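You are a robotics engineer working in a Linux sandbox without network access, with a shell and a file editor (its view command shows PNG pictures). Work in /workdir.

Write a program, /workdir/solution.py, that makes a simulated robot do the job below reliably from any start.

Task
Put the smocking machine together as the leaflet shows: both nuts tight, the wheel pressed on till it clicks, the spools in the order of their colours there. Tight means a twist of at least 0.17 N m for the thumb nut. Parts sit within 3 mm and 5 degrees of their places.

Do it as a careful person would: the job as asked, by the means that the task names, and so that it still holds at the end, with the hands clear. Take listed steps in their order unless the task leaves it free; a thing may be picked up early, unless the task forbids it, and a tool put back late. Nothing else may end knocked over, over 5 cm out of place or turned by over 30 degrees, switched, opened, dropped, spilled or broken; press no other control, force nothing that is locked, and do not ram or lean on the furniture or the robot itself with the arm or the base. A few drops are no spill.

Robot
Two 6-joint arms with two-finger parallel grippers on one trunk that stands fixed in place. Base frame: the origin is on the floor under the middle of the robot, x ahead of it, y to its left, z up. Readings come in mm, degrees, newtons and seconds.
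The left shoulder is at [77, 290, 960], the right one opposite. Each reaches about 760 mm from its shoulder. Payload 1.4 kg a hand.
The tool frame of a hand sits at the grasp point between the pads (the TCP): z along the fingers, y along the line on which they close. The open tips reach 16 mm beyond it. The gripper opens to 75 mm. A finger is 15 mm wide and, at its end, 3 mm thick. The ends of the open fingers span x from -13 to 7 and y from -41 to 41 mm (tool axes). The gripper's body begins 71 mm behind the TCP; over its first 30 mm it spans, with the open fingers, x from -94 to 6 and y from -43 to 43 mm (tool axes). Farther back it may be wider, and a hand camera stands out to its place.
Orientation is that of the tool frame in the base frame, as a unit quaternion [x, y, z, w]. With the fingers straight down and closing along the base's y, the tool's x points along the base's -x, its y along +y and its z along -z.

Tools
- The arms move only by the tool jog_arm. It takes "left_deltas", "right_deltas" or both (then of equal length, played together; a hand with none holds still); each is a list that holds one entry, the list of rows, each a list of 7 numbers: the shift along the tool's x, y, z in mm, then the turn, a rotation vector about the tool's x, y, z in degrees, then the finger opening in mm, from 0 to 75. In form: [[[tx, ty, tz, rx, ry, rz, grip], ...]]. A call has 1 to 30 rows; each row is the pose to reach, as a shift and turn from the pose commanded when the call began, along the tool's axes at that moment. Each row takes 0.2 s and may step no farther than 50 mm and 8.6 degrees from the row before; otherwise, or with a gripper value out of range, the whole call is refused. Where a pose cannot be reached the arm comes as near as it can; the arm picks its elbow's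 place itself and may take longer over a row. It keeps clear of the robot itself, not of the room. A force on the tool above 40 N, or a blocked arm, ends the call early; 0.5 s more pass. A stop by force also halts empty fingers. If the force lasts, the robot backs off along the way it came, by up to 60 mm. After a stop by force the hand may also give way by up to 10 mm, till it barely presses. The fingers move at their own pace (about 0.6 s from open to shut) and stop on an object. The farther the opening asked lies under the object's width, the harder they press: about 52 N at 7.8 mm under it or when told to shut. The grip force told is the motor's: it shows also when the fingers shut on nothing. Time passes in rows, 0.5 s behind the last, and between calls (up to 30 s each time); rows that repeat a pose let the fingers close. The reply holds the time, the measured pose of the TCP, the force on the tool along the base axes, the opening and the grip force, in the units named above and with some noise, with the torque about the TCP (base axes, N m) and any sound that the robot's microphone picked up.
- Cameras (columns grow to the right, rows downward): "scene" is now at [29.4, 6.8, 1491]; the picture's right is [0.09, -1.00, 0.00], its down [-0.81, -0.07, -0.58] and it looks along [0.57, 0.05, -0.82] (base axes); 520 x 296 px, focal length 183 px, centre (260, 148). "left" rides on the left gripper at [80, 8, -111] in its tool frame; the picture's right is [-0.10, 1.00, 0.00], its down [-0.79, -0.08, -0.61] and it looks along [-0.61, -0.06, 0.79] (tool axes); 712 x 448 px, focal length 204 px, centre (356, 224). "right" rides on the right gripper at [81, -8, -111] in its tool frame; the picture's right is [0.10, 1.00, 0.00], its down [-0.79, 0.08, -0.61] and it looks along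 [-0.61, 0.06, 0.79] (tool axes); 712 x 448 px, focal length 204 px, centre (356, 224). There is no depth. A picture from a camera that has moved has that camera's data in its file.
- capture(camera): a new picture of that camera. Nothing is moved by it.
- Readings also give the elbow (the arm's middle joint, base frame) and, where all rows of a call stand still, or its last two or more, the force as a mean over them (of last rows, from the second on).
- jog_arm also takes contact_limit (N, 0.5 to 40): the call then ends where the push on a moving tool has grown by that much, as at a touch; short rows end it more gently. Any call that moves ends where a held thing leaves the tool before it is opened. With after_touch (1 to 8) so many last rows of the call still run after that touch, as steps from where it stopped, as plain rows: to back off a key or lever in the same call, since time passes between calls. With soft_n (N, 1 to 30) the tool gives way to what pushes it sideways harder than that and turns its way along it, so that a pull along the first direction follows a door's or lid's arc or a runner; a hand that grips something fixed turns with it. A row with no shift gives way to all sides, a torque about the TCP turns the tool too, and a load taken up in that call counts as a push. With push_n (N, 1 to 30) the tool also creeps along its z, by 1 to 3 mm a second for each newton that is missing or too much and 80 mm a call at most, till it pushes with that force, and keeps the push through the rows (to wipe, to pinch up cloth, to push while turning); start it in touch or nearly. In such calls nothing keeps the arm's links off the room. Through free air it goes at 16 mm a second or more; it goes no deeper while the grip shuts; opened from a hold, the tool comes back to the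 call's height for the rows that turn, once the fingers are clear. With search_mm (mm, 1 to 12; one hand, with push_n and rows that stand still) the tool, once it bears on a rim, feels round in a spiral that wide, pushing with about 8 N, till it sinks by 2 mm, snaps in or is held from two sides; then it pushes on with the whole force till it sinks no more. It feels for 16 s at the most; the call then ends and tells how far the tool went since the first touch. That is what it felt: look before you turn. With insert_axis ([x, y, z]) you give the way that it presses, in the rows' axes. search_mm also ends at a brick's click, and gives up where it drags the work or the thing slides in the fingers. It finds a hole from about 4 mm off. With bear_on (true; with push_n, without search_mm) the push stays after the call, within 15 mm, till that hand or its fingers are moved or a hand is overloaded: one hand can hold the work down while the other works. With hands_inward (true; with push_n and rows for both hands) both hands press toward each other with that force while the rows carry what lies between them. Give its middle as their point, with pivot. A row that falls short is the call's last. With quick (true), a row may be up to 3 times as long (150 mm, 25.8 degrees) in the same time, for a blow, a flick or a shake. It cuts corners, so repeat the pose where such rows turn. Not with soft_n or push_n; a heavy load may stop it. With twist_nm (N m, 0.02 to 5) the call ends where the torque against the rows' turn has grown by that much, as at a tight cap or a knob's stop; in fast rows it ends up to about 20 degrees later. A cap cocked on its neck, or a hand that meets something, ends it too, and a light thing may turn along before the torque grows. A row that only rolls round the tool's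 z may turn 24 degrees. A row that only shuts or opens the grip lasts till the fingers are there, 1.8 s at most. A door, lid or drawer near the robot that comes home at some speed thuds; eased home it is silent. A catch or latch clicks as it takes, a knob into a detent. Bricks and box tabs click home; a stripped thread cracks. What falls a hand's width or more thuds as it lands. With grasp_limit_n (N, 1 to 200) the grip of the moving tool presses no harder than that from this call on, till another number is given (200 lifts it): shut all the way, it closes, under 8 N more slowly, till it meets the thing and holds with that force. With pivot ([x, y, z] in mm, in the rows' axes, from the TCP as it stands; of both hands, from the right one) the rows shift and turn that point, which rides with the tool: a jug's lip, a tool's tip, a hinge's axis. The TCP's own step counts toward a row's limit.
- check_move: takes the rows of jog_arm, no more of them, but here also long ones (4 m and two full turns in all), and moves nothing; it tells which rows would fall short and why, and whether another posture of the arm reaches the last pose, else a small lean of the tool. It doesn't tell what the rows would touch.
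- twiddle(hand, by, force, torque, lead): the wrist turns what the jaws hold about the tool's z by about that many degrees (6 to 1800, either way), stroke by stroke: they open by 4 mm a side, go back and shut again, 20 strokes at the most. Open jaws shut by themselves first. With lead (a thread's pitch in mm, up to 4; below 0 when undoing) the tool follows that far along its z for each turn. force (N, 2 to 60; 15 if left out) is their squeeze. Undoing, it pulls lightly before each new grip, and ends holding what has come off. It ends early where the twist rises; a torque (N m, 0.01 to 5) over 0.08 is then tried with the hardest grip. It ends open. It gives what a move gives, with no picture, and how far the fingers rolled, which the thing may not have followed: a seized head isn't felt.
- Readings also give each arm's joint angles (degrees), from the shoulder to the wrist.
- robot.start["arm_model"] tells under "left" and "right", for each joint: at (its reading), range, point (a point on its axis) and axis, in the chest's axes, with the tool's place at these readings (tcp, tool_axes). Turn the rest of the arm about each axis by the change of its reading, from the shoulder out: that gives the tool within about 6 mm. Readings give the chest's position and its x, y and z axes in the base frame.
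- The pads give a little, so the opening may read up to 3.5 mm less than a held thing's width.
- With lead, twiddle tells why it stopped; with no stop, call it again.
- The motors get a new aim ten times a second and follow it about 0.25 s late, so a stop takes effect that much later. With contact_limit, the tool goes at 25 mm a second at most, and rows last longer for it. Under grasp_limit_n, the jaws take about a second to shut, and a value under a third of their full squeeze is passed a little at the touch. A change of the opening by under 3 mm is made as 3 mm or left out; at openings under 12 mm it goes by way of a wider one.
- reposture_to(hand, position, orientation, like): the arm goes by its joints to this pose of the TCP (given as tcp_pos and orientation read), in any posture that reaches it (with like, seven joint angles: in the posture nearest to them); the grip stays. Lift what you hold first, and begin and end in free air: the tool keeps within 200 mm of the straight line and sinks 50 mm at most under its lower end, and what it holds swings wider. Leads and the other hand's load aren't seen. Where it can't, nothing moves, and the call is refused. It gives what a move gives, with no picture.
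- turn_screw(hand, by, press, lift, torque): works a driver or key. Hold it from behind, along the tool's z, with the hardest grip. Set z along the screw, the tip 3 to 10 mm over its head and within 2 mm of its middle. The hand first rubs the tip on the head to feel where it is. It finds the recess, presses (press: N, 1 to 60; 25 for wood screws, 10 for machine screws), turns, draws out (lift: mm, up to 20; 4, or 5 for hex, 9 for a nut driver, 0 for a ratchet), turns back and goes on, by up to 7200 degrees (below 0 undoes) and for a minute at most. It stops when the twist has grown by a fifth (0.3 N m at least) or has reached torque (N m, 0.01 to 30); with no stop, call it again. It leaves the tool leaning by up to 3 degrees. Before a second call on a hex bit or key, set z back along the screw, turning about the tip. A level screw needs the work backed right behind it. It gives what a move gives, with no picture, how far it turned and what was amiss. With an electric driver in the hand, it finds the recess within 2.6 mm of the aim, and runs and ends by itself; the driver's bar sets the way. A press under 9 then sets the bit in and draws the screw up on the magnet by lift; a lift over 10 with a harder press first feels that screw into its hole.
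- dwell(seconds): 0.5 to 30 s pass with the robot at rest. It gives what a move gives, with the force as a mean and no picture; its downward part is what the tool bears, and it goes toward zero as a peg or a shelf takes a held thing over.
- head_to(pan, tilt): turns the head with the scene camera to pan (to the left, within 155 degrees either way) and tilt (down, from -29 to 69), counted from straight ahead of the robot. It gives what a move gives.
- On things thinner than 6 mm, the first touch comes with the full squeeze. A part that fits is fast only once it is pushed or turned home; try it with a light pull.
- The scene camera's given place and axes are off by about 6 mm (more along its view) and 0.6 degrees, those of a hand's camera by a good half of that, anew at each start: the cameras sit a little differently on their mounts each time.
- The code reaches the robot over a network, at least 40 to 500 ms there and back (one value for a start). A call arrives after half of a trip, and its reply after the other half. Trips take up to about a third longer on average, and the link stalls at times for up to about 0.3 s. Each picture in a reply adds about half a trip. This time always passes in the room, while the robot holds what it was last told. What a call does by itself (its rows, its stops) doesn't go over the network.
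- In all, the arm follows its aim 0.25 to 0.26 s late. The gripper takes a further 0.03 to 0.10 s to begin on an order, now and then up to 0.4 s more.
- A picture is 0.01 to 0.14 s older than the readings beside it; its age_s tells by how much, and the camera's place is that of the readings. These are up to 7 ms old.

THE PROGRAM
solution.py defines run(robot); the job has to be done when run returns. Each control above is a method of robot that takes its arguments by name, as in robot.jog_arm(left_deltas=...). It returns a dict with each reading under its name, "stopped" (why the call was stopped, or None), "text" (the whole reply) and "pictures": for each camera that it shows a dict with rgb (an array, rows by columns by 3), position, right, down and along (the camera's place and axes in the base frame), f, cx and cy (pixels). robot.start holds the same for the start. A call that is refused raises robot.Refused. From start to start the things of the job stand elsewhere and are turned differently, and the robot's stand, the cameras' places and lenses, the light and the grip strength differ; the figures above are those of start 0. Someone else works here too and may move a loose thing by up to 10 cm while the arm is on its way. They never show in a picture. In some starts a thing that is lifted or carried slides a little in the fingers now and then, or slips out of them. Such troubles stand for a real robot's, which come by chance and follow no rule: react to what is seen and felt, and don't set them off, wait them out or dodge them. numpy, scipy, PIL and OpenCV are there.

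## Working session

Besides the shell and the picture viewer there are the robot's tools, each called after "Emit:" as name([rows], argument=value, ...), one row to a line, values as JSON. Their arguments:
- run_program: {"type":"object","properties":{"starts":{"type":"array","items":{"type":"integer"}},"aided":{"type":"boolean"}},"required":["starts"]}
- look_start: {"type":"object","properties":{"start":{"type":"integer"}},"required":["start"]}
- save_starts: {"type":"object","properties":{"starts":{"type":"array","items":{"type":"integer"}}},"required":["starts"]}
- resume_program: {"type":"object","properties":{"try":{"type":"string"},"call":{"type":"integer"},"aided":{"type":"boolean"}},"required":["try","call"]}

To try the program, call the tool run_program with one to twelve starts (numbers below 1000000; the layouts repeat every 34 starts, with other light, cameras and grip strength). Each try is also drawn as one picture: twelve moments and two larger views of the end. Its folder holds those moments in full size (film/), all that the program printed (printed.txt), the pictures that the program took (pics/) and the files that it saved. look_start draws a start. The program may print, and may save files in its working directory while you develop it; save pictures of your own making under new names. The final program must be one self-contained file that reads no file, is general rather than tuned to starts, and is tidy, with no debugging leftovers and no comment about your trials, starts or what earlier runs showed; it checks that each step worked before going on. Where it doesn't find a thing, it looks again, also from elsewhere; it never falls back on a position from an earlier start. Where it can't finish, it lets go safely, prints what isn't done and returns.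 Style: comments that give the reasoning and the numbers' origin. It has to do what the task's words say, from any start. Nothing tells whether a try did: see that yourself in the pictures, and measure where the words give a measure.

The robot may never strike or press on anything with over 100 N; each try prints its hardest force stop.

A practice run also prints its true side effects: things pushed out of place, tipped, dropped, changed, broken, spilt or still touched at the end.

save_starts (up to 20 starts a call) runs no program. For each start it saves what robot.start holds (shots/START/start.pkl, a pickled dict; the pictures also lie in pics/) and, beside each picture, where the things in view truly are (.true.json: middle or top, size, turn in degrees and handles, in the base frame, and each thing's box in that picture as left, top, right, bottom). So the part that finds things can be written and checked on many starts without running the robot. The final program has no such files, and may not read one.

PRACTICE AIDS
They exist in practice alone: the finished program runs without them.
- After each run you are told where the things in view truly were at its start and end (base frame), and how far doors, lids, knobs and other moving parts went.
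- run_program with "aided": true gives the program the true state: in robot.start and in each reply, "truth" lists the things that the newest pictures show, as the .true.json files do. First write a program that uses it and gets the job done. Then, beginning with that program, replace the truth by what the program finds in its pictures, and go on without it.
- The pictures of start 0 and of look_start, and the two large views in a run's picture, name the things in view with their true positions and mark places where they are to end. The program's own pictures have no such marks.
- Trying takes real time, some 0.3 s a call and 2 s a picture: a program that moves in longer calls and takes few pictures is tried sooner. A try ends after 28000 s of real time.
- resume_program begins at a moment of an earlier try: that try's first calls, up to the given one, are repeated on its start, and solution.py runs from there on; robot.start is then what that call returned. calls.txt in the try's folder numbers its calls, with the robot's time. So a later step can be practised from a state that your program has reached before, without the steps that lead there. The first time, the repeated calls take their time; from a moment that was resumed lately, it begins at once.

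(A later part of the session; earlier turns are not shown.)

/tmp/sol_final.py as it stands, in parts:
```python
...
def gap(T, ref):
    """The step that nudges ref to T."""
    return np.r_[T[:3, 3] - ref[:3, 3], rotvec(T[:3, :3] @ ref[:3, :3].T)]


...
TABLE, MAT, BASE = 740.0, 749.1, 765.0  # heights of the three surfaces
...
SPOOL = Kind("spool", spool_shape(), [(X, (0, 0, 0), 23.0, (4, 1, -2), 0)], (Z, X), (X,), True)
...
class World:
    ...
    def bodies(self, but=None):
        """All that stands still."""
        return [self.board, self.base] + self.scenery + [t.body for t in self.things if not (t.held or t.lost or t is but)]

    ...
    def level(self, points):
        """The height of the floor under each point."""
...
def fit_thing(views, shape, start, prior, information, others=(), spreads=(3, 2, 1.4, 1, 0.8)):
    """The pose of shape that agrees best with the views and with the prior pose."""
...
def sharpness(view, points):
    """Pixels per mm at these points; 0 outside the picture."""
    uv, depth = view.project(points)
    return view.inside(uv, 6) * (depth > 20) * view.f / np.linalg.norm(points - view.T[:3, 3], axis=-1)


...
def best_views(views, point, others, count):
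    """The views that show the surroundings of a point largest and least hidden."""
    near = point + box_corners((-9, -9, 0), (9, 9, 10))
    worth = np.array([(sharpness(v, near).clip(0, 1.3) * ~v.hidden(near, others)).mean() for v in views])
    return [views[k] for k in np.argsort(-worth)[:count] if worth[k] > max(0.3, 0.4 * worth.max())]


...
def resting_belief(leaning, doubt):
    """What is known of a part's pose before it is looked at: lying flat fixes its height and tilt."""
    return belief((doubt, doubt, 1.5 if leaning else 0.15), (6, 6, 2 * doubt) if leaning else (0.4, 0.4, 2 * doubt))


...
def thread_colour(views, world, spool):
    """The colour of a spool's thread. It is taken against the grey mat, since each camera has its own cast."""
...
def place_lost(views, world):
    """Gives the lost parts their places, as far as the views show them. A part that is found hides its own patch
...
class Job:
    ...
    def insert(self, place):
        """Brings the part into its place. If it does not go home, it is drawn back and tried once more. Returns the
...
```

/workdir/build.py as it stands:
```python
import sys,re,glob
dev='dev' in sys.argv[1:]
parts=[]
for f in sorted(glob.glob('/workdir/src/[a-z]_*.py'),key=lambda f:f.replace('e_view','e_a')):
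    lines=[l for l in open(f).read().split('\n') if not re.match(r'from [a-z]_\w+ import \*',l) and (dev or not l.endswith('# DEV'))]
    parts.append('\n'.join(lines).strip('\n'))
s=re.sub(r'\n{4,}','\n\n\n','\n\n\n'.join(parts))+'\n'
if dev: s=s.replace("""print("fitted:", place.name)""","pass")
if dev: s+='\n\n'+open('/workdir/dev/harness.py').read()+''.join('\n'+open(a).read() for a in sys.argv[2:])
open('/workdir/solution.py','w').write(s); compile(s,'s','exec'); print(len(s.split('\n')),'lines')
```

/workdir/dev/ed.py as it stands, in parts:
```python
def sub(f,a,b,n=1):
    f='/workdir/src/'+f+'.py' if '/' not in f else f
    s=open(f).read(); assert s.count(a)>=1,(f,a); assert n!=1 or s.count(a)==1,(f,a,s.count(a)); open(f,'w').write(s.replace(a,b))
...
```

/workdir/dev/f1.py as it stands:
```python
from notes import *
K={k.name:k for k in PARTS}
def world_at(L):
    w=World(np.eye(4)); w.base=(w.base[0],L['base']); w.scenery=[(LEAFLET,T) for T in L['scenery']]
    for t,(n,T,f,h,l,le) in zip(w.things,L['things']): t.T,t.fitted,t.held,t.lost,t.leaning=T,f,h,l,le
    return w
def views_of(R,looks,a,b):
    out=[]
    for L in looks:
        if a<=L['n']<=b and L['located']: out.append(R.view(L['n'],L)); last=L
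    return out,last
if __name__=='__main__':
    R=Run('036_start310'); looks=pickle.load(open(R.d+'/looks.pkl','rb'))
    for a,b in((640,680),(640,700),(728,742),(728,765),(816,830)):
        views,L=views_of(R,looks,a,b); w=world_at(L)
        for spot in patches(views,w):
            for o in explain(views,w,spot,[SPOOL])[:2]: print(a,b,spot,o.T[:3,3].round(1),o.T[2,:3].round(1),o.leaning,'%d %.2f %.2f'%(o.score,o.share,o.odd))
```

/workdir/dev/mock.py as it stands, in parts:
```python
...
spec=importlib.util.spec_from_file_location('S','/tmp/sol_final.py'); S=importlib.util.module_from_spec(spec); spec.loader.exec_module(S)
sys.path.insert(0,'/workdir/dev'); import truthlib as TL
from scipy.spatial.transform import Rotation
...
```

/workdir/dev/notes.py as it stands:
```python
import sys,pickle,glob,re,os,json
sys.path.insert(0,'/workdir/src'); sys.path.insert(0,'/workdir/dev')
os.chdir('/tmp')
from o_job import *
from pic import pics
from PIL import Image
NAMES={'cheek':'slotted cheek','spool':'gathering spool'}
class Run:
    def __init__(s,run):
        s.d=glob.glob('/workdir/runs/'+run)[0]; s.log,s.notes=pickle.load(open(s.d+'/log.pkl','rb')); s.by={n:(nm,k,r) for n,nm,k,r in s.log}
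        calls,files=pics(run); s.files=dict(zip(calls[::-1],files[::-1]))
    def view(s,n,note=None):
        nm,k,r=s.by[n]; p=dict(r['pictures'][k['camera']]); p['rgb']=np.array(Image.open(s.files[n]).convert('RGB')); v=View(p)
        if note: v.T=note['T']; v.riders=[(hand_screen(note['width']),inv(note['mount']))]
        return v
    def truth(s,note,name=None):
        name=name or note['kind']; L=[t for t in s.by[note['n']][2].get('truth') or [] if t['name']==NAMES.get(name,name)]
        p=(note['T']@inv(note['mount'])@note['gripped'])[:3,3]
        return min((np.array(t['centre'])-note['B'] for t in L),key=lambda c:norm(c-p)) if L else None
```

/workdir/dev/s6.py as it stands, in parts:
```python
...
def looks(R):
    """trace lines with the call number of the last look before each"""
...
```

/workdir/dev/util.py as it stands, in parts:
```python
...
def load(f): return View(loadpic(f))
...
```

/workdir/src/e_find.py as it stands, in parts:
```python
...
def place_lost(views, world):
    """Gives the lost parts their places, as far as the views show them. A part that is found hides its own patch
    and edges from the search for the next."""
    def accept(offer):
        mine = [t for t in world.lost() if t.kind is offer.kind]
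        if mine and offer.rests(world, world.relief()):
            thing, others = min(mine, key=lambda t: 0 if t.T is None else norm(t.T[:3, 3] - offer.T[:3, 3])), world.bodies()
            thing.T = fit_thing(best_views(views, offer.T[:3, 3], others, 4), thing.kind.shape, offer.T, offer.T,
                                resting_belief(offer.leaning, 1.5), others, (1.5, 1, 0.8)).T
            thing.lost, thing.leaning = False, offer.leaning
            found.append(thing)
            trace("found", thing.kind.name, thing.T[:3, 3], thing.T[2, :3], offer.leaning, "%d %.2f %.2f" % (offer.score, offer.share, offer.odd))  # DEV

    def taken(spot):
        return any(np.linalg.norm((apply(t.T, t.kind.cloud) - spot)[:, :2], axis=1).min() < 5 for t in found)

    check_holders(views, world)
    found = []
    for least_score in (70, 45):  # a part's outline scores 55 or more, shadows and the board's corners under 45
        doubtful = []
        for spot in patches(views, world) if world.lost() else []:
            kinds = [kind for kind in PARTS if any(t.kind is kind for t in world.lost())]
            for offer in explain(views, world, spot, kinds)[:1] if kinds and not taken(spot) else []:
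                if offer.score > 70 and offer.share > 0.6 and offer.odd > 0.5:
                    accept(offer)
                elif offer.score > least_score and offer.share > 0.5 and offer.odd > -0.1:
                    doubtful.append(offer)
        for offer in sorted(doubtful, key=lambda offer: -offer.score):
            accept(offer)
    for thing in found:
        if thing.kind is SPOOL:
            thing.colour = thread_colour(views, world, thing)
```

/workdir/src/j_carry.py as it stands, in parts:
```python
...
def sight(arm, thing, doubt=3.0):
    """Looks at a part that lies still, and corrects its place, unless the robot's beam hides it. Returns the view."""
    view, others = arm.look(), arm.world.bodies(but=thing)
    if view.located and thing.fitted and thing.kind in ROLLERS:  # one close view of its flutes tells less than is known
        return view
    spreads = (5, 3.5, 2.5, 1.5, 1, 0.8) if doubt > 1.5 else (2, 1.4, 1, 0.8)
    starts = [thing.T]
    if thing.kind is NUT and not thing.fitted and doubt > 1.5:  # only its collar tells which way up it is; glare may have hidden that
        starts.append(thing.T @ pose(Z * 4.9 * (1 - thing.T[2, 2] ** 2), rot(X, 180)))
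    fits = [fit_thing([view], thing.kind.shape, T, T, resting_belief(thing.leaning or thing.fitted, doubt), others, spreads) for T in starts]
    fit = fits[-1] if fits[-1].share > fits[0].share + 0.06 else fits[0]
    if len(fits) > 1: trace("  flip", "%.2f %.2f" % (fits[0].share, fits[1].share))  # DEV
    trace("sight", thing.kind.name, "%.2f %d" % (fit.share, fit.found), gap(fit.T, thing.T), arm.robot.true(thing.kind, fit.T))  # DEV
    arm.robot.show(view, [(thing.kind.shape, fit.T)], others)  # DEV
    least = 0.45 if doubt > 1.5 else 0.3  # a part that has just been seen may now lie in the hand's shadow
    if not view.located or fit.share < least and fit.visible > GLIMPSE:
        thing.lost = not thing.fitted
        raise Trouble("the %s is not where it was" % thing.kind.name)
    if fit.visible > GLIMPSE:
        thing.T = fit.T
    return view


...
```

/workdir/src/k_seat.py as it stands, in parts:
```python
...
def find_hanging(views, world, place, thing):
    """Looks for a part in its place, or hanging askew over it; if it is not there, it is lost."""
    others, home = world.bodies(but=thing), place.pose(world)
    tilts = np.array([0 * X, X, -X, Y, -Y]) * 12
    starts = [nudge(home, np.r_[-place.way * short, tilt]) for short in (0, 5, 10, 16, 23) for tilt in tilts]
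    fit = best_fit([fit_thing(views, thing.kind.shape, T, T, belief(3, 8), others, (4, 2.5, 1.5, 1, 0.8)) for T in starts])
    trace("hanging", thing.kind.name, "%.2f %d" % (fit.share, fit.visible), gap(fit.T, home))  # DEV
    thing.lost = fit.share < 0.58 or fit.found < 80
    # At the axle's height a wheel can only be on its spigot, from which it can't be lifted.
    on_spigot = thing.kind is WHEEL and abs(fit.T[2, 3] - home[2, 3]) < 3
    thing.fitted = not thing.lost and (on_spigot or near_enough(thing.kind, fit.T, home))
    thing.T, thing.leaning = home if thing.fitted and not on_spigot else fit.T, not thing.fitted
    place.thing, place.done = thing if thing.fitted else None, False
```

```bash
cd /workdir; cp -r src old/src10; cat dev/ed.py; cat > /tmp/e1.py <<'EOF'
import sys; sys.path.insert(0,'/workdir/dev')
from ed import *
sub('e_find', """                elif offer.score > least_score and offer.share > 0.5 and offer.odd > -0.1:
""", """                elif offer.score > least_score and offer.share + 0.18 * max(offer.odd, 0) > 0.5 and offer.odd > -0.1:
""")
sub('e_find', """    \"\"\"Gives the lost parts their places, as far as the views show them. A part that is found hides its own patch
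    and edges from the search for the next.\"\"\"""", """    \"\"\"Gives the lost parts their places, as far as the views show them. A part that is found hides its own patch
    and edges from the search for the next. Where the patch stands out well, fewer edges will do.\"\"\"""")
sub('e_find', """    found = []
    for least_score""", """    found, one_spool = [], sum(t.kind is SPOOL for t in world.lost()) == 1
    for least_score""")
sub('e_find', """            thing.colour = thread_colour(views, world, thing)""", """            colour = thread_colour(views, world, thing)
            thing.colour = thing.colour if one_spool and colour is None else colour""")
sub('j_carry', """    least = 0.45 if doubt > 1.5 else 0.3  # a part that has just been seen may now lie in the hand's shadow
""", """    # A part that has just been seen may now lie in the hand's shadow, and wood hardly shows on the bare table.
    least = 0.45 if doubt > 1.5 and arm.world.level(thing.T[None, :3, 3])[0] > TABLE else 0.3
""")
sub('k_seat', """    thing.T, thing.leaning = home if thing.fitted and not on_spigot else fit.T, not thing.fitted
""", """    if not thing.lost:
        thing.T, thing.leaning = home if thing.fitted and not on_spigot else fit.T, not thing.fitted
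""")
EOF
python /tmp/e1.py; cat > dev/f2.py <<'EOF'
from f1 import *
R=Run('036_start310'); looks=pickle.load(open(R.d+'/looks.pkl','rb'))
for a,b in((640,680),(640,700),(728,742),(728,765),(816,830)):
    views,L=views_of(R,looks,a,b); w=world_at(L)
    lost=w.lost()
    place_lost(views,w)
    for t in lost: print(a,b,t.kind.name,t.lost,None if t.T is None else t.T[:3,3].round(1),t.colour)
    for t in lost:
        if not t.lost:
            for v in best_views(views,t.T[:3,3],w.bodies(but=t),5):
                f=fit_thing([v],t.kind.shape,t.T,t.T,resting_belief(t.leaning,3),w.bodies(but=t),(5, 3.5, 2.5, 1.5, 1, 0.8))
                print('   single view share %.2f vis %d sharp %.2f'%(f.share,f.visible,sharpness(v,t.T[:3,3])), gap(f.T,t.T).round(1))
EOF
export OMP_NUM_THREADS=1; cd dev; time python f2.py 2>&1 | tail -50
```

```text
def sub(f,a,b,n=1):
    f='/workdir/src/'+f+'.py' if '/' not in f else f
    s=open(f).read(); assert s.count(a)>=1,(f,a); assert n!=1 or s.count(a)==1,(f,a,s.count(a)); open(f,'w').write(s.replace(a,b))
def cut(f,a,b,new):
    """replace from marker a up to (not incl.) marker b (None: end)"""
    f='/workdir/src/'+f+'.py'
    s=open(f).read(); assert s.count(a)==1,(f,a,s.count(a)); i=s.index(a); j=len(s) if b is None else s.index(b,i+1)
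    open(f,'w').write(s[:i]+new+s[j:])
   single view share 0.50 vis 184 sharp 0.79 [ 1.   3.6  0.  -0.1 -0.   6. ]
   single view share 0.47 vis 289 sharp 0.75 [-0.3  0.1  0.  -0.1 -0.  -0.3]
   single view share 0.41 vis 373 sharp 0.58 [-0.4 -0.2 -0.  -0.1 -0.  -1.3]
   single view share 0.57 vis 130 sharp 0.73 [-0.5  3.7 -0.   0.1  0.  12. ]
728 742 spool False [-21.  301.9 764.1] [-0.89381788 -0.83556752 -0.70271663]
728 742 spool False [ 77.1 164.  763.9] [-0.57628284 -0.54950448 -0.70350997]
728 742 spool False [-130.   249.7  764.2] [-0.08864867 -0.14310084 -0.19782574]
728 742 spool False [-70.3 501.5 751.7] [ 0.41369561  0.17824823 -1.10897508]
   single view share 0.81 vis 229 sharp 0.73 [-0.2  0.2 -0.   0.   0.2 -0.3]
   single view share 0.79 vis 313 sharp 0.61 [ 0.1 -0.2 -0.1 -0.1 -0.1  0.3]
   single view share 0.82 vis 207 sharp 0.60 [ 0.   0.1 -0.   0.1  0.2 -0.5]
   single view share 0.82 vis 147 sharp 0.42 [ 0.1  0.1 -0.  -0.1 -0.1  0.2]
   single view share 0.71 vis 210 sharp 0.65 [ 0.1 -0.  -0.  -0.  -0.3 -0.2]
   single view share 0.84 vis 126 sharp 0.50 [-0.1  0.4 -0.   0.   0.1  0.1]
   single view share 0.81 vis 139 sharp 0.43 [-0.2  0.3 -0.   0.   0.  -0. ]
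   single view share 0.86 vis 181 sharp 0.43 [ 0.  -0.2 -0.   0.1  0.1  0. ]
   single view share 0.82 vis 66 sharp 0.53 [-1.   0.9 -0.  -0.   0.1  0.1]
   single view share 0.75 vis 395 sharp 0.70 [ 0.   0.1 -0.1 -0.1  0.1  0.1]
   single view share 0.70 vis 315 sharp 0.60 [ 0.  -0.2 -0.   0.4  0.1 -2.1]
   single view share 0.76 vis 193 sharp 0.53 [-0.2  0.1 -0.  -0.  -0.1  0.5]
   single view share 0.75 vis 214 sharp 0.46 [ 0.   0.1  0.  -0.2  0.1  0.4]
   single view share 0.47 vis 231 sharp 0.86 [-0.   0.1 -0.   0.1  0.   0. ]
   single view share 0.45 vis 219 sharp 0.83 [ 0.4  0.1 -0.  -0.1 -0.   2.3]
   single view share 0.50 vis 166 sharp 0.75 [ 0.3  0.1 -0.  -0.1 -0.  -0.8]
728 765 spool False [-70.1 501.6 751.5] [ 0.4847816   0.2595112  -1.06713379]
   single view share 0.48 vis 229 sharp 0.86 [-0.2  0.1 -0.   0.   0.  -0.1]
   single view share 0.44 vis 219 sharp 0.83 [ 0.2  0.1 -0.  -0.1 -0.   2.2]
   single view share 0.48 vis 153 sharp 0.75 [ 0.1 -0.1 -0.  -0.1 -0.  -1.5]
   single view share 0.51 vis 369 sharp 0.57 [ 0.1  0.  -0.   0.4  0.1 -0. ]
   single view share 0.50 vis 258 sharp 0.91 [-0.4 -0.   0.   0.1  0.   0.4]
816 830 spool False [-21.1 302.1 764. ] [-0.87082836 -0.83173334 -0.70290336]
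816 830 spool False [ 77.1 164.  763.9] [-0.56909453 -0.53351703 -0.69314718]
816 830 spool False [-129.8  249.6  764.3] [-0.07622737 -0.13481922 -0.18721154]
816 830 spool False [-70.5 501.4 751.7] [ 0.39641527  0.1478095  -1.08904284]
   single view share 0.81 vis 222 sharp 0.73 [-0.1  0.2 -0.   0.   0.1  0. ]
   single view share 0.82 vis 318 sharp 0.61 [-0.  -0.1 -0.  -0.   0.   0. ]
   single view share 0.81 vis 208 sharp 0.60 [ 0.1  0.  -0.   0.1  0.  -0.5]
   single view share 0.77 vis 138 sharp 0.42 [ 0.  -0.4 -0.  -0.1  0.   0.4]
   single view share 0.72 vis 207 sharp 0.64 [-0.  -0.  -0.  -0.1 -0.2 -0.1]
   single view share 0.84 vis 124 sharp 0.50 [ 0.   0.3 -0.   0.1 -0.   0. ]
   single view share 0.83 vis 142 sharp 0.43 [ 0.1  0.1 -0.  -0.   0.1  0. ]
   single view share 0.84 vis 171 sharp 0.43 [ 0.  -0.2 -0.   0.1  0.   0.1]
   single view share 0.83 vis 69 sharp 0.54 [-0.6  0.9 -0.  -0.   0.1 -0. ]
   single view share 0.74 vis 417 sharp 0.70 [ 0.  -0.  -0.1 -0.3  0.1 -0.1]
   single view share 0.72 vis 328 sharp 0.61 [ 0.2 -0.5 -0.1 -0.  -0.2  0.8]
   single view share 0.76 vis 193 sharp 0.53 [-0.3  0.2 -0.   0.1  0.  -0.2]
   single view share 0.73 vis 214 sharp 0.46 [-0.1  0.1 -0.  -0.  -0.1  0.5]
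   single view share 0.51 vis 234 sharp 0.86 [ 0.1  0.2 -0.   0.1  0.  -0.7]
   single view share 0.45 vis 220 sharp 0.83 [ 1.   0.3 -0.  -0.1 -0.   2.2]
   single view share 0.48 vis 169 sharp 0.76 [ 0.1  0.2  0.   0.   0.  -1.5]
real	1m40.446s
user	1m39.076s
sys	0m1.029s
```

```bash
cd /workdir; cat src/c_shape.py src/f_board.py src/f_hand.py
```

```text
from a_geom import *
# ----------------------------------------------------------------------------
# Shapes: the edges that a camera can see, and convex solids that hide them
# ----------------------------------------------------------------------------


class Solid:
    """A convex body, kept as its corners and its faces' planes."""

    def __init__(self, corners):
        self.corners = np.asarray(corners, float)
        self.planes = np.unique(ConvexHull(self.corners).equations.round(6), axis=0)
        self.middle = (self.corners.min(0) + self.corners.max(0)) / 2
        self.radius = np.linalg.norm(self.corners - self.middle, axis=1).max()

    def hides(self, points, eye):
        """Which points lie behind this body, seen from eye. It is thinned so as not to hide its own edges."""
        ray = eye - points
        t = np.clip(((self.middle - points) * ray).sum(1) / (ray * ray).sum(1), 0, 1)
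        near = np.flatnonzero(((points + t[:, None] * ray - self.middle) ** 2).sum(1) < self.radius ** 2)
        hidden = np.zeros(len(points), bool)
        if len(near):
            height = points[near] @ self.planes[:, :3].T + self.planes[:, 3] + 0.12
            rate = ray[near] @ self.planes[:, :3].T
            t = -height / np.where(np.abs(rate) < 1e-9, 1e-9, rate)
            enter = np.where(rate <= -1e-9, t, 0).max(1).clip(0, None)
            hidden[near] = enter < np.where(rate > -1e-9, t, 1).min(1).clip(None, 1)
        return hidden

    def cloud(self, pitch):
        """Points all over the surface, about `pitch` apart."""
        points = []
        for a, b, c in self.corners[ConvexHull(self.corners).simplices]:
            count = int(2 * max(norm(b - a), norm(c - a), norm(c - b)) / pitch) + 1
            u, v = np.array(np.triu_indices(count + 1))[..., None] / count
            points.append(a + v * (b - a) + u * (c - b))
        points = np.vstack([self.corners] + points)
        return points[np.unique(np.floor(points / pitch), axis=0, return_index=True)[1]]


def circle(centre, axis, radius, count):
    """Points and tangents of a circle round a coordinate axis."""
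    u, v = np.roll(axis, 1), np.roll(axis, 2)
    a = (np.arange(count)[:, None] + 0.5) * 2 * np.pi / count
    return centre + radius * (np.cos(a) * u + np.sin(a) * v), np.cos(a) * v - np.sin(a) * u


class Shape:
    """A thing's edges as rows of: point, tangent, length, and a radius where the row is the axis of a round
    side, whose outline depends on the eye. plain: the part of them that shows even in dim light."""

    def __init__(self, pitch=1.0, plain=1.0):
        self.pitch, self.plain = pitch, plain
        self.rows = np.zeros((0, 8))
        self.solids = []

    def line(self, a, b, radius=0.0):
        a, b = np.asarray(a, float), np.asarray(b, float)
        count = max(2, int(round(norm(b - a) / self.pitch)))
        t = (np.arange(count)[:, None] + 0.5) / count
        rest = np.tile(np.r_[unit(b - a), norm(b - a) / count, radius], (count, 1))
        self.rows = np.vstack([self.rows, np.hstack([a + t * (b - a), rest])])

    def loop(self, corners):
        for a, b in zip(corners, np.roll(corners, 1, axis=0)):
            self.line(a, b)

    def rectangle(self, x0, x1, y0, y1, z):
        self.loop([(x0, y0, z), (x1, y0, z), (x1, y1, z), (x0, y1, z)])

    def rim(self, centre, axis, radius):
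        count = max(12, int(round(2 * np.pi * radius / self.pitch)))
        rest = np.tile([2 * np.pi * radius / count, 0], (count, 1))
        self.rows = np.vstack([self.rows, np.hstack([*circle(np.asarray(centre), axis, radius, count), rest])])

    def box(self, lo, hi, edges=True):
        corners = box_corners(lo, hi)
        self.solids.append(Solid(corners))
        for a, b in itertools.combinations(corners, 2):
            if edges and np.count_nonzero(a - b) == 1:
                self.line(a, b)

    def prism(self, outline, y0, y1):
        """The edges of an outline in x and z, drawn out along y."""
        for y in (y0, y1):
            self.loop([(x, y, z) for x, z in outline])
        for x, z in outline:
            self.line((x, y0, z), (x, y1, z))

    def rod(self, centre, axis, radius, start, end, rims=(True, True)):
        ends = [np.asarray(centre) + axis * start, np.asarray(centre) + axis * end]
        self.solids.append(Solid(np.vstack([circle(e, axis, radius, 16)[0] for e in ends])))
        self.line(*ends, radius)
        self.line(*ends, -radius)
        for e, drawn in zip(ends, rims):
            if drawn:
                self.rim(e, axis, radius)

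    def add(self, shape, T):
        rows = shape.rows
        self.rows = np.vstack([self.rows, np.c_[apply(T, rows[:, :3]), rows[:, 3:6] @ T[:3, :3].T, rows[:, 6:]]])
        self.solids += [Solid(apply(T, solid.corners)) for solid in shape.solids]

    def edges(self, eye):
        """Points, tangents and lengths of all edges for an eye in the shape's frame, hidden ones too."""
        point, tangent, radius = self.rows[:, :3], self.rows[:, 3:6], self.rows[:, 7:]
        out = eye - point
        out -= tangent * (out * tangent).sum(1, keepdims=True)
        sine = np.clip(np.abs(radius) / np.maximum(np.linalg.norm(out, axis=1, keepdims=True), 1e-6), 0, 1)
        out = unit(out)
        point = point + radius * np.sqrt(1 - sine ** 2) * np.cross(tangent, out) + np.abs(radius) * sine * out
        return point, tangent, self.rows[:, 6]

    def hides(self, points, eye):
        hidden = np.zeros(len(points), bool)
        for solid in self.solids:
            hidden |= solid.hides(points, eye)
        return hidden

    def corners(self):
        return np.vstack([s.corners for s in self.solids])

    def cloud(self, pitch):
        return np.vstack([s.cloud(pitch) for s in self.solids])
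from e_find import *
# ----------------------------------------------------------------------------
# Finding the board, and the machine's base on it
# ----------------------------------------------------------------------------


def find_board(view):
    """The board's pose in the robot's base frame from a scene picture, or None. The machine's green base is the
    greenest patch of that size at table height in front of the robot; the edges then give the exact place."""
    x, y = np.meshgrid(np.arange(200, 850, 4.0), np.arange(-600, 600, 4.0), indexing="ij")
    uv = view.project(np.stack([x, y, np.full_like(x, BASE)], -1))[0]
    green = np.clip(-sample(view.tone, uv)[..., 1], 0, 0.3) * view.inside(uv)
    inner, outer = cv2.blur(green, (50, 35)), cv2.blur(green, (70, 55))
    best = np.unravel_index((1.5 * inner - outer).argmax(), x.shape)
    guess, board = pose((x[best], y[best], 0)), board_shape()
    board.add(base_shape(), np.eye(4))
    information = belief((25, 25, 0.1), (0.01, 0.01, 10))
    fits = [fit_thing([view], board, guess @ pose(R=rot(Z, yaw)), guess, information, spreads=(3, 2, 1.4, 1)) for yaw in (0, -7, 7, -14, 14)]
    fit = max(fits, key=lambda f: f.found)
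    trace("board", fit.T[:3, 3], rotvec(fit.T), "%.2f" % fit.share)  # DEV
    return fit.T if fit.share > 0.3 else None


def follow_base(view, world, others):
    """Measures the base, with all that is fitted to it, in a located view, for the work may push it about; if it is
    not near its last place, looks for it within 12 cm. Returns whether it is seen well."""
    shape, T = Shape(), world.base[1]
    for part, at in world.machine():
        shape.add(part, inv(T) @ at)

    def fit_from(start):
        return fit_thing([view], shape, start, start, belief((3, 3, 0.01), (0.001, 0.001, 2)), others, (4, 2.5, 1.5, 1, 0.8))

    near = sharpness(view, apply(T, box_corners((-50, -80, BASE), (50, 80, BASE)))).max() > 0.75
    others = others + [world.board]
    fit = fit_from(T)
    if near and fit.visible > 350 and fit.share < 0.5:
        points, tangents, lengths = shape.edges(apply(inv(T), view.T[:3, 3]))
        some = np.flatnonzero(~shape.hides(points, apply(inv(T), view.T[:3, 3])))
        some = some[::len(some) // 300 + 1]
        steps = np.array(list(itertools.product(range(-120, 121, 5), range(-120, 121, 5), [0], [0], [0], range(-24, 25, 4))), float)
        poses = np.array([nudge(T, step) for step in steps])
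        scores = np.concatenate([view.match(apply(P, points[some]), tangents[some] @ P[:, :3, :3].swapaxes(1, 2), lengths[some], 3)
                                 for P in np.array_split(poses, 40)])
        other = max((fit_from(poses[k]) for k in distinct(scores, steps, 9, 5)), key=lambda f: f.found)
        if other.share > max(fit.share + 0.12, 0.45) and other.found > fit.found:  # the row of pins also fits one pin farther on
            fit = other
    step = gap(fit.T, T)
    seen = fit.found > 250 and fit.share > 0.36
    if near: trace("  base %.2f %d" % (fit.share, fit.found), step[[0, 1, 5]], gap(fit.T, np.eye(4))[[0, 1, 5]])  # DEV
    moved = norm(step * [1, 1, 0, 0, 0, 1.7])  # about what its corners have gone; under 0.6 mm is scatter
    if near and seen and moved > 0.6:
        world.move_base(fit.T)
    return seen and (near or moved < 2)
from f_board import *
from b_joints import *
# ----------------------------------------------------------------------------
# The hand's own shape, in the tool frame, as one hand's camera shows the other hand
# ----------------------------------------------------------------------------

FULL_OPENING = 75.0
TIP, TIP_FRONT, TIP_REAR = 16.0, 7.5, -4.0
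# A finger is a wedge. For each level z: its front and rear edge (x), and its inner and outer face (y, from the pad).
FINGER = [(TIP, TIP_FRONT, TIP_REAR, 0, 2.5), (-14, 8, -35, 0.5, 7), (-36, 8.5, -62, 2, 16), (-52, 9, -90, 2.5, 22),
          (-70, 9, -90, 2.5, 22)]
# The two outlines of a finger that its own camera sees against the table.
FINGER_OUTLINES = [[(7.78, 1.89, 14.13), (8.03, 6.86, -14.26), (8.35, 12.25, -28), (8.67, 21.7, -51.6)],
                   [(-2.83, -0.12, 15), (-17.12, -0.04, 0), (-34.77, 1.15, -20)], [(-2.83, 0.3, 16.13), (-2.83, 1.5, 16.13)]]


def finger_solids(opening, sides=(1, -1), fatter=0.0):
    return [Solid([(x, side * (opening / 2 + y), z + fatter) for z, front, rear, inner, outer in levels
                   for x in (front + fatter, rear - fatter) for y in (inner - fatter, outer + fatter)])
            for side in sides for levels in zip(FINGER, FINGER[1:])]


def body_solids():
    return [Solid(box_corners((-94, -50, -85), (8, 50, -60))), Solid(box_corners((-76, -32, -200), (-12, 32, -85)))]


def hand_screen(opening):
    """What the hand hides from its camera, with a rim for the picture's blur."""
    shape = Shape()
    shape.solids = finger_solids(opening, fatter=0.7) + body_solids()
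    return shape


def beam_screen():
    """What the robot's beam hides, with a rim for the errors of the arm's readings."""
    shape = Shape()
    shape.box((0, -BEAM[1], 800), BEAM + 3, edges=False)
    return shape


def finger_outlines(opening):
    shape = Shape()
    for side, outline in itertools.product((1, -1), FINGER_OUTLINES):
        corners = (np.array(outline) + Y * opening / 2) * [1, side, 1]
        for a, b in zip(corners, corners[1:]):
            shape.line(a, b)
    return shape


class HandCloud:
    """Points on the hand for clearance checks: dense on the fingertips, which work within a millimetre or two
    of other things, and sparse on the rest, which keeps well away."""

    def __init__(self):
        tip, *root = finger_solids(0, (1,))
        housing = apply(pose((80, 0, -110), rot(Y, -37.5)), box_corners((-23, -32, -26), (23, 32, 2)))
        strut = box_corners((-12, -16, -130), (75, 16, -118))
        rest = body_solids() + [Solid(housing), Solid(strut)]
        self.fine = tip.cloud(2.5), np.vstack([s.cloud(7.0) for s in root]), np.vstack([s.cloud(12.0) for s in rest])
        self.rough = tip.corners, np.vstack([s.corners for s in root]), np.vstack([s.corners for s in rest])

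    def points(self, opening, rough=False):
        tip, root, rest = self.rough if rough else self.fine
        return [np.vstack([p + Y * opening / 2, (p + Y * opening / 2) * [1, -1, 1]]) for p in (tip, root)] + [rest]

    def clearance(self, relief, T, opening, rough=False, wider=0):
        """Spare height of the hand at one pose or many; 0 is the least that is worked with. A rough check takes
        the corners only: quick, and right wherever it finds no room."""
        margins = ((1, 1.0), (3, 3.0), (8, 6.0))  # sideways and below: for the tips, the fingers' roots, the rest
        return np.min([relief.clearance(apply(T, points), beside + wider) - below
                       for points, (beside, below) in zip(self.points(opening, rough), margins)], axis=0)


HAND_CLOUD = HandCloud()
```

```bash
cd /workdir; for d in runs/036_start*; do echo "== $d"; grep -E "^(TROUBLE|AGAIN|TRIM)" $d/trace.txt | cut -c1-140; done
```

```text
== runs/036_start306
== runs/036_start307
== runs/036_start308
TROUBLE drive roller stopped in row 8 (right hand): the held thing left the tool; the commanded pose is now the measured one 151 319.6
AGAIN right top strap stopped in row 5 (right hand): the held thing left the tool; the commanded pose is now the measured one 352
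TROUBLE right top strap stopped in row 5 (right hand): the held thing left the tool; the commanded pose is now the measured one 352 705.7
== runs/036_start309
== runs/036_start310
TROUBLE spool 2 from the left the spool is not where it was 635 1675.6
TROUBLE spool 2 from the left the part for the spool 2 from the left is missing 708 1900.7
TROUBLE spool 2 from the left a spool is missing 724 1946.7
TROUBLE spool 2 from the left a spool is missing 796 2179.9
TROUBLE spool 2 from the left a spool is missing 812 2224.8
TROUBLE spool 3 from the left a spool is missing 884 2456.0
TROUBLE spool 3 from the left a spool is missing 900 2500.4
AGAIN spool 3 from the left the spool jams 969
== runs/036_start312
== runs/036_start314
TROUBLE left thumb nut the thumb nut is not where it was 478 1161.4
== runs/036_start316
== runs/036_start323
TRIM top roller [ 0.   -2.23  0.    0.    0.    0.  ] 572
TRIM hand wheel [ 0.   -2.75  0.    0.    0.    0.  ] 602
== runs/036_start328
AGAIN drive roller stopped in row 10 (right hand): the held thing left the tool; the commanded pose is now the measured one 126
TROUBLE drive roller stopped in row 10 (right hand): the held thing left the tool; the commanded pose is now the measured one 126 286.4
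TRIM drive roller [ 0.   -5.51  0.    0.    0.    0.  ] 194
AGAIN right bearing block the bearing block does not go in 286
AGAIN right bearing block the bearing block jams 310
TROUBLE right bearing block the bearing block jams 311 710.3
TRIM drive roller [ 0.   -4.46  0.    0.    0.    0.  ] 331
TROUBLE left bearing block the bearing block is not where it was 407 929.5
TROUBLE right top strap stopped in row 6 (right hand): the held thing left the tool; the commanded pose is now the measured one 496 1111.2
AGAIN left top strap the top strap does not go in 595
AGAIN left top strap the top strap does not go in 638
TROUBLE left top strap the top strap does not go in 639 1412.7
== runs/036_start337
== runs/036_start339
TRIM top roller [ 0.   -1.62  0.    0.    0.    0.  ] 753
```

```bash
cd /workdir; awk '/DONE drive roller/,/DONE right bearing/' runs/036_start328/trace.txt | grep -vE "^\s+(base|settle|loc|look)" | cut -c1-170 | head -110
```

```text
DONE drive roller 224 528.8
===== bearing block [-138.11  391.02  756.18] left 4.9 to [ 25.09 -85.18 799.97] call 224
look left 0.80 622 0.80 622 [ 0.27 -0.08  0.48  0.03 -0.3   0.15]
sight bearing block 0.89 205 [-0.13 -0.34 -0.02  0.06 -0.    0.7 ] #227 T(0.2 0.3 -0.2)
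  miss [-0.73  2.22 -0.5 ]
look left 0.78 588 0.78 588 [ 0.91 -0.56 -0.15 -0.12 -0.3   0.01]
sight bearing block 0.91 199 [-0.29 -0.67 -0.08  0.01  0.01  0.09] #229 T(0.5 1.0 -0.1)
  miss [-0.4   2.97 -0.23]
  miss [1.77 0.09 0.47]
  miss [-1.54  2.85 -0.38]
  miss [0.6  1.92 0.04]
  miss [-0.13  0.35 -0.13]
look left 0.81 589 0.81 589 [ 0.82  0.08  0.06 -0.14 -0.33  0.21]
sight bearing block 0.80 186 [ 0.06 -0.21 -0.06  0.   -0.09 -0.65] #235 T(0.5 1.2 -0.0)
  width 17.8 19.0 [ 2.05  0.19 -0.4 ]
look left 0.79 617 0.79 617 [ 0.11 -0.42 -0.05 -0.07 -0.13 -0.08]
  hold 0.78 125 [ 0.1  0.2  0.4  0.   0.  -0. ] 17.8 [ 2.3  0.2 -3.3] #238 T(1.1 0.9 0.2)
look left 0.88 1547 0.80 3294 [ 0.28  0.81  0.82  0.05  0.23 -0.09]
  hold 0.93 151 [ 0.1 -0.1  0.4 -0.  -0.  -0. ] 17.8 [0.1 0.2 2.4] #241 T(0.6 -0.4 0.1)
  miss [ 3.14  3.25 -3.39]
  miss [ 3.53  2.36 -2.68]
  miss [-0.15 -0.   -0.96]
look left 0.86 1355 0.79 3098 [1.06 0.86 0.34 0.11 0.11 0.04]
  hold 0.88 136 [ 0.1 -0.1  0.5 -0.  -0.1 -0. ] 17.8 [-1.8  2.7 -2.7] #245 T(0.2 0.2 -0.6)
tipped -85.17836322306073 0.72 358 [-0.01 -0.04  0.04  0.32  0.29 -0.09] [ 0.33 -0.41  0.04]
look left 0.84 1272 0.72 2793 [-1.75 -0.94  0.3   0.1   0.13 -0.25]
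  hold 0.85 132 [ 0.1 -0.1  0.5 -0.  -0.1 -0. ] 17.8 [-1.4  0.8  9.3] #247 T(0.7 -0.2 0.0)
  rim 27 [0. 0. 0.] 27.0 [-1.4  0.8  9.3] [ 1.27 -3.66  0.  ] 0.0
  miss [-0.27 -1.08 -3.42]
  miss [ 0.98 -0.76  0.41]
look left 0.86 1376 0.79 3104 [-0.37  0.14  0.12  0.13  0.13 -0.09]
  hold 0.86 134 [ 0.1 -0.1  0.5  0.  -0.1 -0. ] 17.8 [ 3.1 -5.3 -0.2] #250 T(0.3 -0.4 -0.6)
tipped -85.17836322306073 0.69 355 [-0.01  0.06 -0.22 -0.04  0.12 -0.48] [ 0.13  0.11 -0.22]
look left 0.84 1267 0.72 2774 [-0.62 -0.52 -0.01  0.01  0.1  -0.14]
  hold 0.86 130 [ 0.1 -0.   0.5 -0.  -0.  -0. ] 17.8 [ 2.8 -5.1  9. ] #252 T(0.7 -0.2 0.1)
  rim 27 [-0.79  2.29  0.  ] 26.9 [ 2.8 -5.1  9. ] [ 1.34 -3.73  0.  ] 0.0
  miss [-0.51 -1.   -1.95]
  miss [-0.71 -0.14 -1.36]
look left 0.87 1378 0.80 3135 [ 0.07  0.24  0.06  0.15  0.08 -0.05]
  hold 0.82 127 alt 0.84 127 [ 0.1 -0.   0.6 -0.  -0.4 -0. ] [ 0.1 -0.1  0.5  0.  -0.1 -0. ] 17.8 [-1.4  0.5 -3.5] #255 T(0.9 -0.3 0.0)
tipped -85.17836322306073 0.78 345 [ 0.04  0.19  0.12 -0.13  0.48 -0.19] [0.6  0.34 0.12]
look left 0.83 1253 0.71 2775 [-0.96 -0.02 -0.18  0.24  0.05 -0.17]
  hold 0.87 136 [ 0.1 -0.1  0.5 -0.  -0.  -0. ] 17.8 [-8.1  7.2  5.2] #257 T(0.0 -0.5 -0.1)
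  rim 27 [-1.31  3.33  0.  ] 27.1 [-8.1  7.2  5.2] [ 0.01 -2.38  0.  ] 0.0
  miss [-0.91 -0.76 -1.97]
  miss [-0.36 -1.17  0.21]
look left 0.87 1394 0.80 3139 [ 0.19  0.82  0.37  0.04  0.18 -0.04]
  hold 0.88 136 [ 0.1 -0.1  0.5 -0.  -0.  -0. ] 17.8 [ 1.2 -2.6 -0.3] #260 T(0.9 -0.3 -0.6)
tipped -85.17836322306073 0.73 348 [-0.04  0.06 -0.11 -0.08  0.9  -0.17] [ 1.02  0.15 -0.12]
look left 0.83 1268 0.72 2805 [-1.38 -0.4  -0.12  0.1   0.1  -0.21]
  hold 0.84 132 [ 0.1 -0.1  0.5  0.  -0.1 -0. ] 17.8 [-3.2  0.4  7.3] #262 T(0.8 0.3 -0.0)
  rim 27 [-2.61  3.9   0.  ] 27.1 [-3.2  0.4  7.3] [-0.78 -2.15  0.  ] 0.0
  miss [ 0.65 -1.4   0.06]
  miss [-0.75  0.71 -2.69]
  miss [ 0.62 -0.73 -0.73]
look left 0.87 1378 0.80 3139 [-0.13  0.36  0.39  0.05  0.08 -0.04]
  hold 0.87 135 [ 0.1 -0.1  0.5 -0.  -0.1 -0. ] 17.8 [-3.4  2.8 -1.2] #266 T(0.7 -0.3 0.1)
tipped -85.17836322306073 0.73 361 [ 0.02  0.19  0.09 -0.42  0.65  0.12] [0.78 0.68 0.08]
look left 0.84 1284 0.72 2819 [-1.06 -0.41 -0.28  0.08  0.04 -0.18]
  hold 0.88 139 [ 0.1 -0.1  0.5 -0.  -0.  -0. ] 17.8 [ 2.3 -5.6  9. ] #268 T(0.9 0.4 -0.1)
  rim 27 [-0.13  3.95  0.  ] 27.1 [ 2.3 -5.6  9. ] [ 1.16 -1.28  0.  ] 0.0
  miss [ 0.37  0.14 -3.1 ]
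  miss [ 1.04 -0.46  1.17]
look left 0.87 1409 0.80 3120 [-0.15  0.5   0.01  0.12  0.08  0.05]
  hold 0.85 130 [ 0.1 -0.1  0.5 -0.  -0.1 -0. ] 17.8 [-2.6  4.  -2.6] #271 T(0.5 0.4 -0.4)
tipped -85.17836322306073 0.76 351 [ 0.02  0.07 -0.01 -0.33  0.05 -0.37] [ 0.08  0.46 -0.01]
look left 0.83 1267 0.73 2862 [-0.71 -0.34 -0.33  0.14  0.02 -0.1 ]
  hold 0.86 135 [ 0.1 -0.1  0.4 -0.  -0.  -0. ] 17.8 [ 4.4 -5.3  7.8] #273 T(1.0 -0.2 -0.2)
  rim 27 [-1.29  5.52  0.  ] 27.2 [ 4.4 -5.3  7.8] [3.07 0.33 0.  ] 0.0
  miss [ 0.34 -0.08 -0.39]
look left 0.87 1387 0.79 3103 [ 0.67  0.66 -0.06  0.05  0.06  0.05]
  hold 0.85 131 [ 0.1 -0.1  0.5 -0.   0.  -0. ] 17.8 [-4.1  5.9 -0.6] #275 T(0.9 0.4 0.1)
tipped -85.17836322306073 0.73 349 [-0.01  0.13 -0.11 -0.02  1.01 -0.26] [ 1.18  0.16 -0.12]
look left 0.84 1278 0.72 2810 [-1.18 -0.27 -0.28  0.13  0.   -0.2 ]
  hold 0.83 132 [ 0.1 -0.1  0.5 -0.  -0.1 -0. ] 17.8 [-1.6  0.   6. ] #277 T(0.3 0.1 -0.1)
  rim 27 [-1.95  3.05  0.  ] 27.2 [-1.6  0.   6. ] [-0.19 -1.92  0.  ] 0.0
  miss [-1.04 -0.45 -2.87]
  miss [-0.45 -0.62 -0.02]
look left 0.86 1416 0.77 3045 [-0.12  0.5   0.31 -0.    0.14 -0.03]
  hold 0.87 130 [ 0.2 -0.1  0.4 -0.   0.  -0. ] 17.8 [-2.6  2.6 -1.5] #280 T(1.1 -0.3 -0.3)
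tipped -85.17836322306073 0.73 337 [-0.02  0.22 -0.12 -0.26  0.93  0.01] [ 1.07  0.53 -0.13]
look left 0.85 1300 0.74 2883 [-0.46  0.29 -0.29  0.12  0.04 -0.14]
  hold 0.82 127 [ 0.1 -0.1  0.5 -0.   0.  -0. ] 17.8 [ 0.  -1.4  5.8] #282 T(0.8 -0.5 -0.1)
  rim 27 [-4.43  4.64  0.  ] 27.2 [ 0.  -1.4  5.8] [-0.63 -1.44  0.  ] 0.0
  miss [ 0.21 -0.1   0.2 ]
look left 0.86 1383 0.78 3074 [-0.23  0.3   0.13  0.04  0.09 -0.04]
  hold 0.86 133 [ 0.1 -0.1  0.5 -0.  -0.   0. ] 17.8 [-8.   8.   0.2] #284 T(0.5 -0.3 -0.6)
tipped -85.17836322306073 0.71 357 [-0.02  0.11 -0.13 -0.19  0.85 -0.09] [ 0.96  0.33 -0.14]
look left 0.84 1292 0.74 2913 [-0.36  0.72 -0.31  0.12  0.15 -0.12]
  hold 0.83 129 [ 0.1 -0.1  0.5 -0.  -0.1 -0. ] 17.8 [-6.5  8.9  4.2] #286 T(0.5 -0.6 -0.0)
  rim 27 [0.53 4.28 0.  ] 27.1 [-6.5  8.9  4.2] [3.54 0.75 0.  ] 0.0
AGAIN right bearing block the bearing block does not go in 286
look left 0.87 1515 0.78 3178 [ 0.94  1.19 -0.03  0.07  0.    0.08]
  hold 0.91 147 [ 0.2 -0.1  0.6 -0.  -0.1 -0. ] 17.8 [ 1.7 -1.1  2.2] #289 T(0.7 0.1 -0.3)
  miss [-1.25  2.64 -3.21]
  miss [ 2.05 -1.72  3.09]
  miss [-0.83  1.51 -1.65]
  miss [ 1.67 -1.51  1.17]
  miss [-1.17  1.11 -3.25]
  miss [ 0.19 -0.67 -0.89]
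look left 0.86 1339 0.78 3054 [-0.29  0.29  0.23  0.02  0.06 -0.03]
  hold 0.85 132 [ 0.1 -0.   0.6 -0.  -0.1 -0. ] 17.8 [ 1.8 -3.1 -1.3] #296 T(1.1 -0.4 -0.6)
tipped -85.17836322306073 0.73 366 [-0.04 -0.08 -0.1  -0.12  0.71 -0.31] [ 0.79  0.06 -0.11]
look left 0.86 1163 0.76 2951 [-0.31  0.23 -0.04  0.11 -0.02 -0.06]
  hold 0.83 98 [ 0.1 -0.1  0.5 -0.  -0.  -0. ] 17.8 [ 0.3  1.9 -2.7] #298 T(0.6 0.3 0.2)
  rim 27 [0. 0. 0.] 14.8 [ 0.3  1.9 -2.7] [-0.73  0.98  0.  ] 0.0
look left 0.85 1127 0.78 3075 [-0.74  0.23 -0.18  0.17 -0.08 -0.05]
  hold 0.70 53 [ 0.  -0.1  0.1 -0.1  0.   0. ] 17.8 [-8.3  8.5  6.3] #300 T(0.6 -0.3 -0.2)
  seat 6.3 [-8.3  8.5  6.3]
look left 0.85 1116 0.77 3029 [-0.32  0.55 -0.16  0.13 -0.09  0.03]
```

```bash
cd /workdir; export OMP_NUM_THREADS=1; python build.py && cp solution.py /tmp/sol_final.py && wc solution.py && grep -nE "DEV|trace|robot\.(true|show|held|judge)|open\(|pickle|start [0-9]" solution.py; head -40 solution.py; python -m pyflakes solution.py 2>&1 | head; cat dev/mock.py | head -60
```

```text
2771 lines
  2770  19297 143791 solution.py
"""Puts the smocking machine together in the leaflet's order: cheeks, drive roller, bearing blocks, top roller, straps,
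thumb nuts, hand wheel, spools.

The arms' readings are off by centimetres at the fingertips, while the parts fit to about a millimetre. So everything
is measured by laying models of the kit over the edges in the hand cameras' pictures: the board tells where a camera is,
from which its arm learns its own errors, and each part is looked at before it is gripped, while it is held, and after
it has been let go. A step that does not work raises Trouble; then the hands are freed, the parts are looked for anew,
and the step is tried again.
"""
import itertools

import cv2
import numpy as np
from scipy.spatial import ConvexHull
from scipy.spatial.transform import Rotation

# ----------------------------------------------------------------------------
# Poses: 4 x 4 matrices, millimetres and degrees
# ----------------------------------------------------------------------------

X, Y, Z = np.eye(3)


def unit(v):
    v = np.asarray(v, float)
    return v / np.maximum(np.linalg.norm(v, axis=-1, keepdims=True), 1e-12)


def norm(v):
    return float(np.linalg.norm(v))


def wrap(angle, period=360.0):
    return (angle + period / 2) % period - period / 2


def rot(axis, degrees=1.0):
    """Rotation matrix of the rotation vector axis * degrees."""
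    return cv2.Rodrigues(np.radians(np.asarray(axis, float) * degrees))[0]

python3.13: No module named pyflakes
"""smoke test: ideal robot, faked vision with random failures. usage: mock.py layout seed fail_rate"""
import sys,pickle,traceback,os,importlib.util,time
import numpy as np
lay,seed,rate=int(sys.argv[1]),int(sys.argv[2]),float(sys.argv[3])
spec=importlib.util.spec_from_file_location('S','/tmp/sol_final.py'); S=importlib.util.module_from_spec(spec); spec.loader.exec_module(S)
sys.path.insert(0,'/workdir/dev'); import truthlib as TL
from scipy.spatial.transform import Rotation
rng=np.random.default_rng(seed); tr=TL.truth(lay); B=TL.board_of(tr)
KIND={k.name:k for k in S.PARTS}
class Robot:
    class Refused(Exception): pass
    def __init__(s):
        s.start=pickle.load(open(f'/workdir/shots/{lay}/start.pkl','rb')); s.n=0; s.next=24.6
        s.T={a:S.pose(s.start[a+'_tcp_pos'],Rotation.from_quat(s.start[a+'_orientation']).as_matrix()) for a in('left','right')}; s.w=dict(left=75,right=75); s.o=dict(s.w)
    def reply(s,**k):
        s.n+=1; r=dict(stopped=None,text='',pictures={})
        for a,side in(('left',1),('right',-1)):
            T=s.T[a]; r.update({a+'_joint angles':np.insert(S.backward(side,T),2,0),a+'_tcp_pos':T[:3,3],a+'_orientation':Rotation.from_matrix(T[:3,:3]).as_quat(),a+'_gripper_width':s.w[a],a+'_force':[0,0,0],a+'_moment':[0,0,0]})
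        return {**r,**k}
    def jog_arm(s,**k):
        for a in s.T:
            rows=k.get(a+'_deltas')
            if rows:
                R=np.array(rows[0]); assert 1<=len(R)<=30 and np.isfinite(R).all(),len(R)
                d=np.diff(np.vstack([np.zeros(7),R]),axis=0); P=[np.eye(3)]+[S.rot(r[3:6]) for r in R]
                if np.linalg.norm(d[:,:3],axis=1).max()>50 or any(S.norm(S.rotvec(p.T@q))>8.6 for p,q in zip(P,P[1:])): print('  REFUSED',[f.name for f in traceback.extract_stack()[-7:-1]]); raise s.Refused('step')
                s.T[a]=s.T[a]@S.pose(R[-1,:3],S.rot(R[-1,3:6])); o=R[-1,6]; assert 0<=o<=75
                if o>0: s.w[a]=o
                elif s.o[a]>0: s.w[a]=s.next-1 if rng.random()>rate else 0; s.next=24.6
                if o==0 and s.w[a]>3 and rng.random()<rate/20 and 'grasp_limit_n' not in k: s.w[a]=0; return s.reply(stopped='left the tool')
                s.o[a]=o
        if 'twist_nm' in k and rng.random()<.6: return s.reply(stopped='torque')
        if 'left_deltas' in k and 'right_deltas' in k and rng.random()<.2: return s.reply(heard='click')
        return s.reply(stopped='force' if rng.random()<rate/10 else None)
    def capture(s,camera): return s.reply(pictures={camera:s.start['pictures'][camera]})
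robot=Robot()
def fit_thing(views,shape,start,prior,info,others=(),spreads=()):
    bad=rng.random()<rate; off=rng.random()<rate*2
    return S.Fit(S.nudge(start,rng.normal(0,2.5 if off else .2,6)*[1,1,1,.3,.3,.3]),info,100 if bad else 420,500)
S.fit_thing=fit_thing
S.locate_camera=lambda v,t,prior,info,o=():S.Fit(prior,info,450,500)
S.fit_camera=lambda s,start,prior,info,o=(),sp=():S.Fit(start,info,450,500)
S.follow_base=lambda *a: rng.random()>rate/4
S.Arm.find_mount=lambda s:True
def find_world(r):
    w=S.World(S.inv(B)); w.scenery=[(S.LEAFLET,S.pose((250,0,740)))]; return w
S.find_world=find_world
cols=[np.array(c,float) for c in([.8,.2,.4],[.8,.7,-.2],[-.3,.4,-.1],[-.4,-.2,.6],[.9,.9,.7])]
S.drawn_colours=lambda v,T:np.array(cols)
def place_lost(views,w):
    L=TL.things_of(tr,B)
    for t in w.lost():
        free=[x for x in L if x.kind.name==t.kind.name and all(S.norm(x.T[:3,3]-y.T[:3,3])>5 for y in w.loose())]
        if free: t.T,t.lost,t.leaning=free[0].T,False,False
    for t,c in zip([t for t in w.things if t.kind is S.SPOOL],cols): t.colour=c
S.place_lost=place_lost; S.thread_colour=lambda v,w,t:t.colour
take=S.take
def take2(arm,thing,move): robot.next=thing.kind.widths[move.grasp]; take(arm,thing,move)
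S.take=take2; beside=S.Seating.beside; S.Seating.beside=lambda s,l,a: beside(s,l,a) and rng.random()<rate
import faulthandler
```

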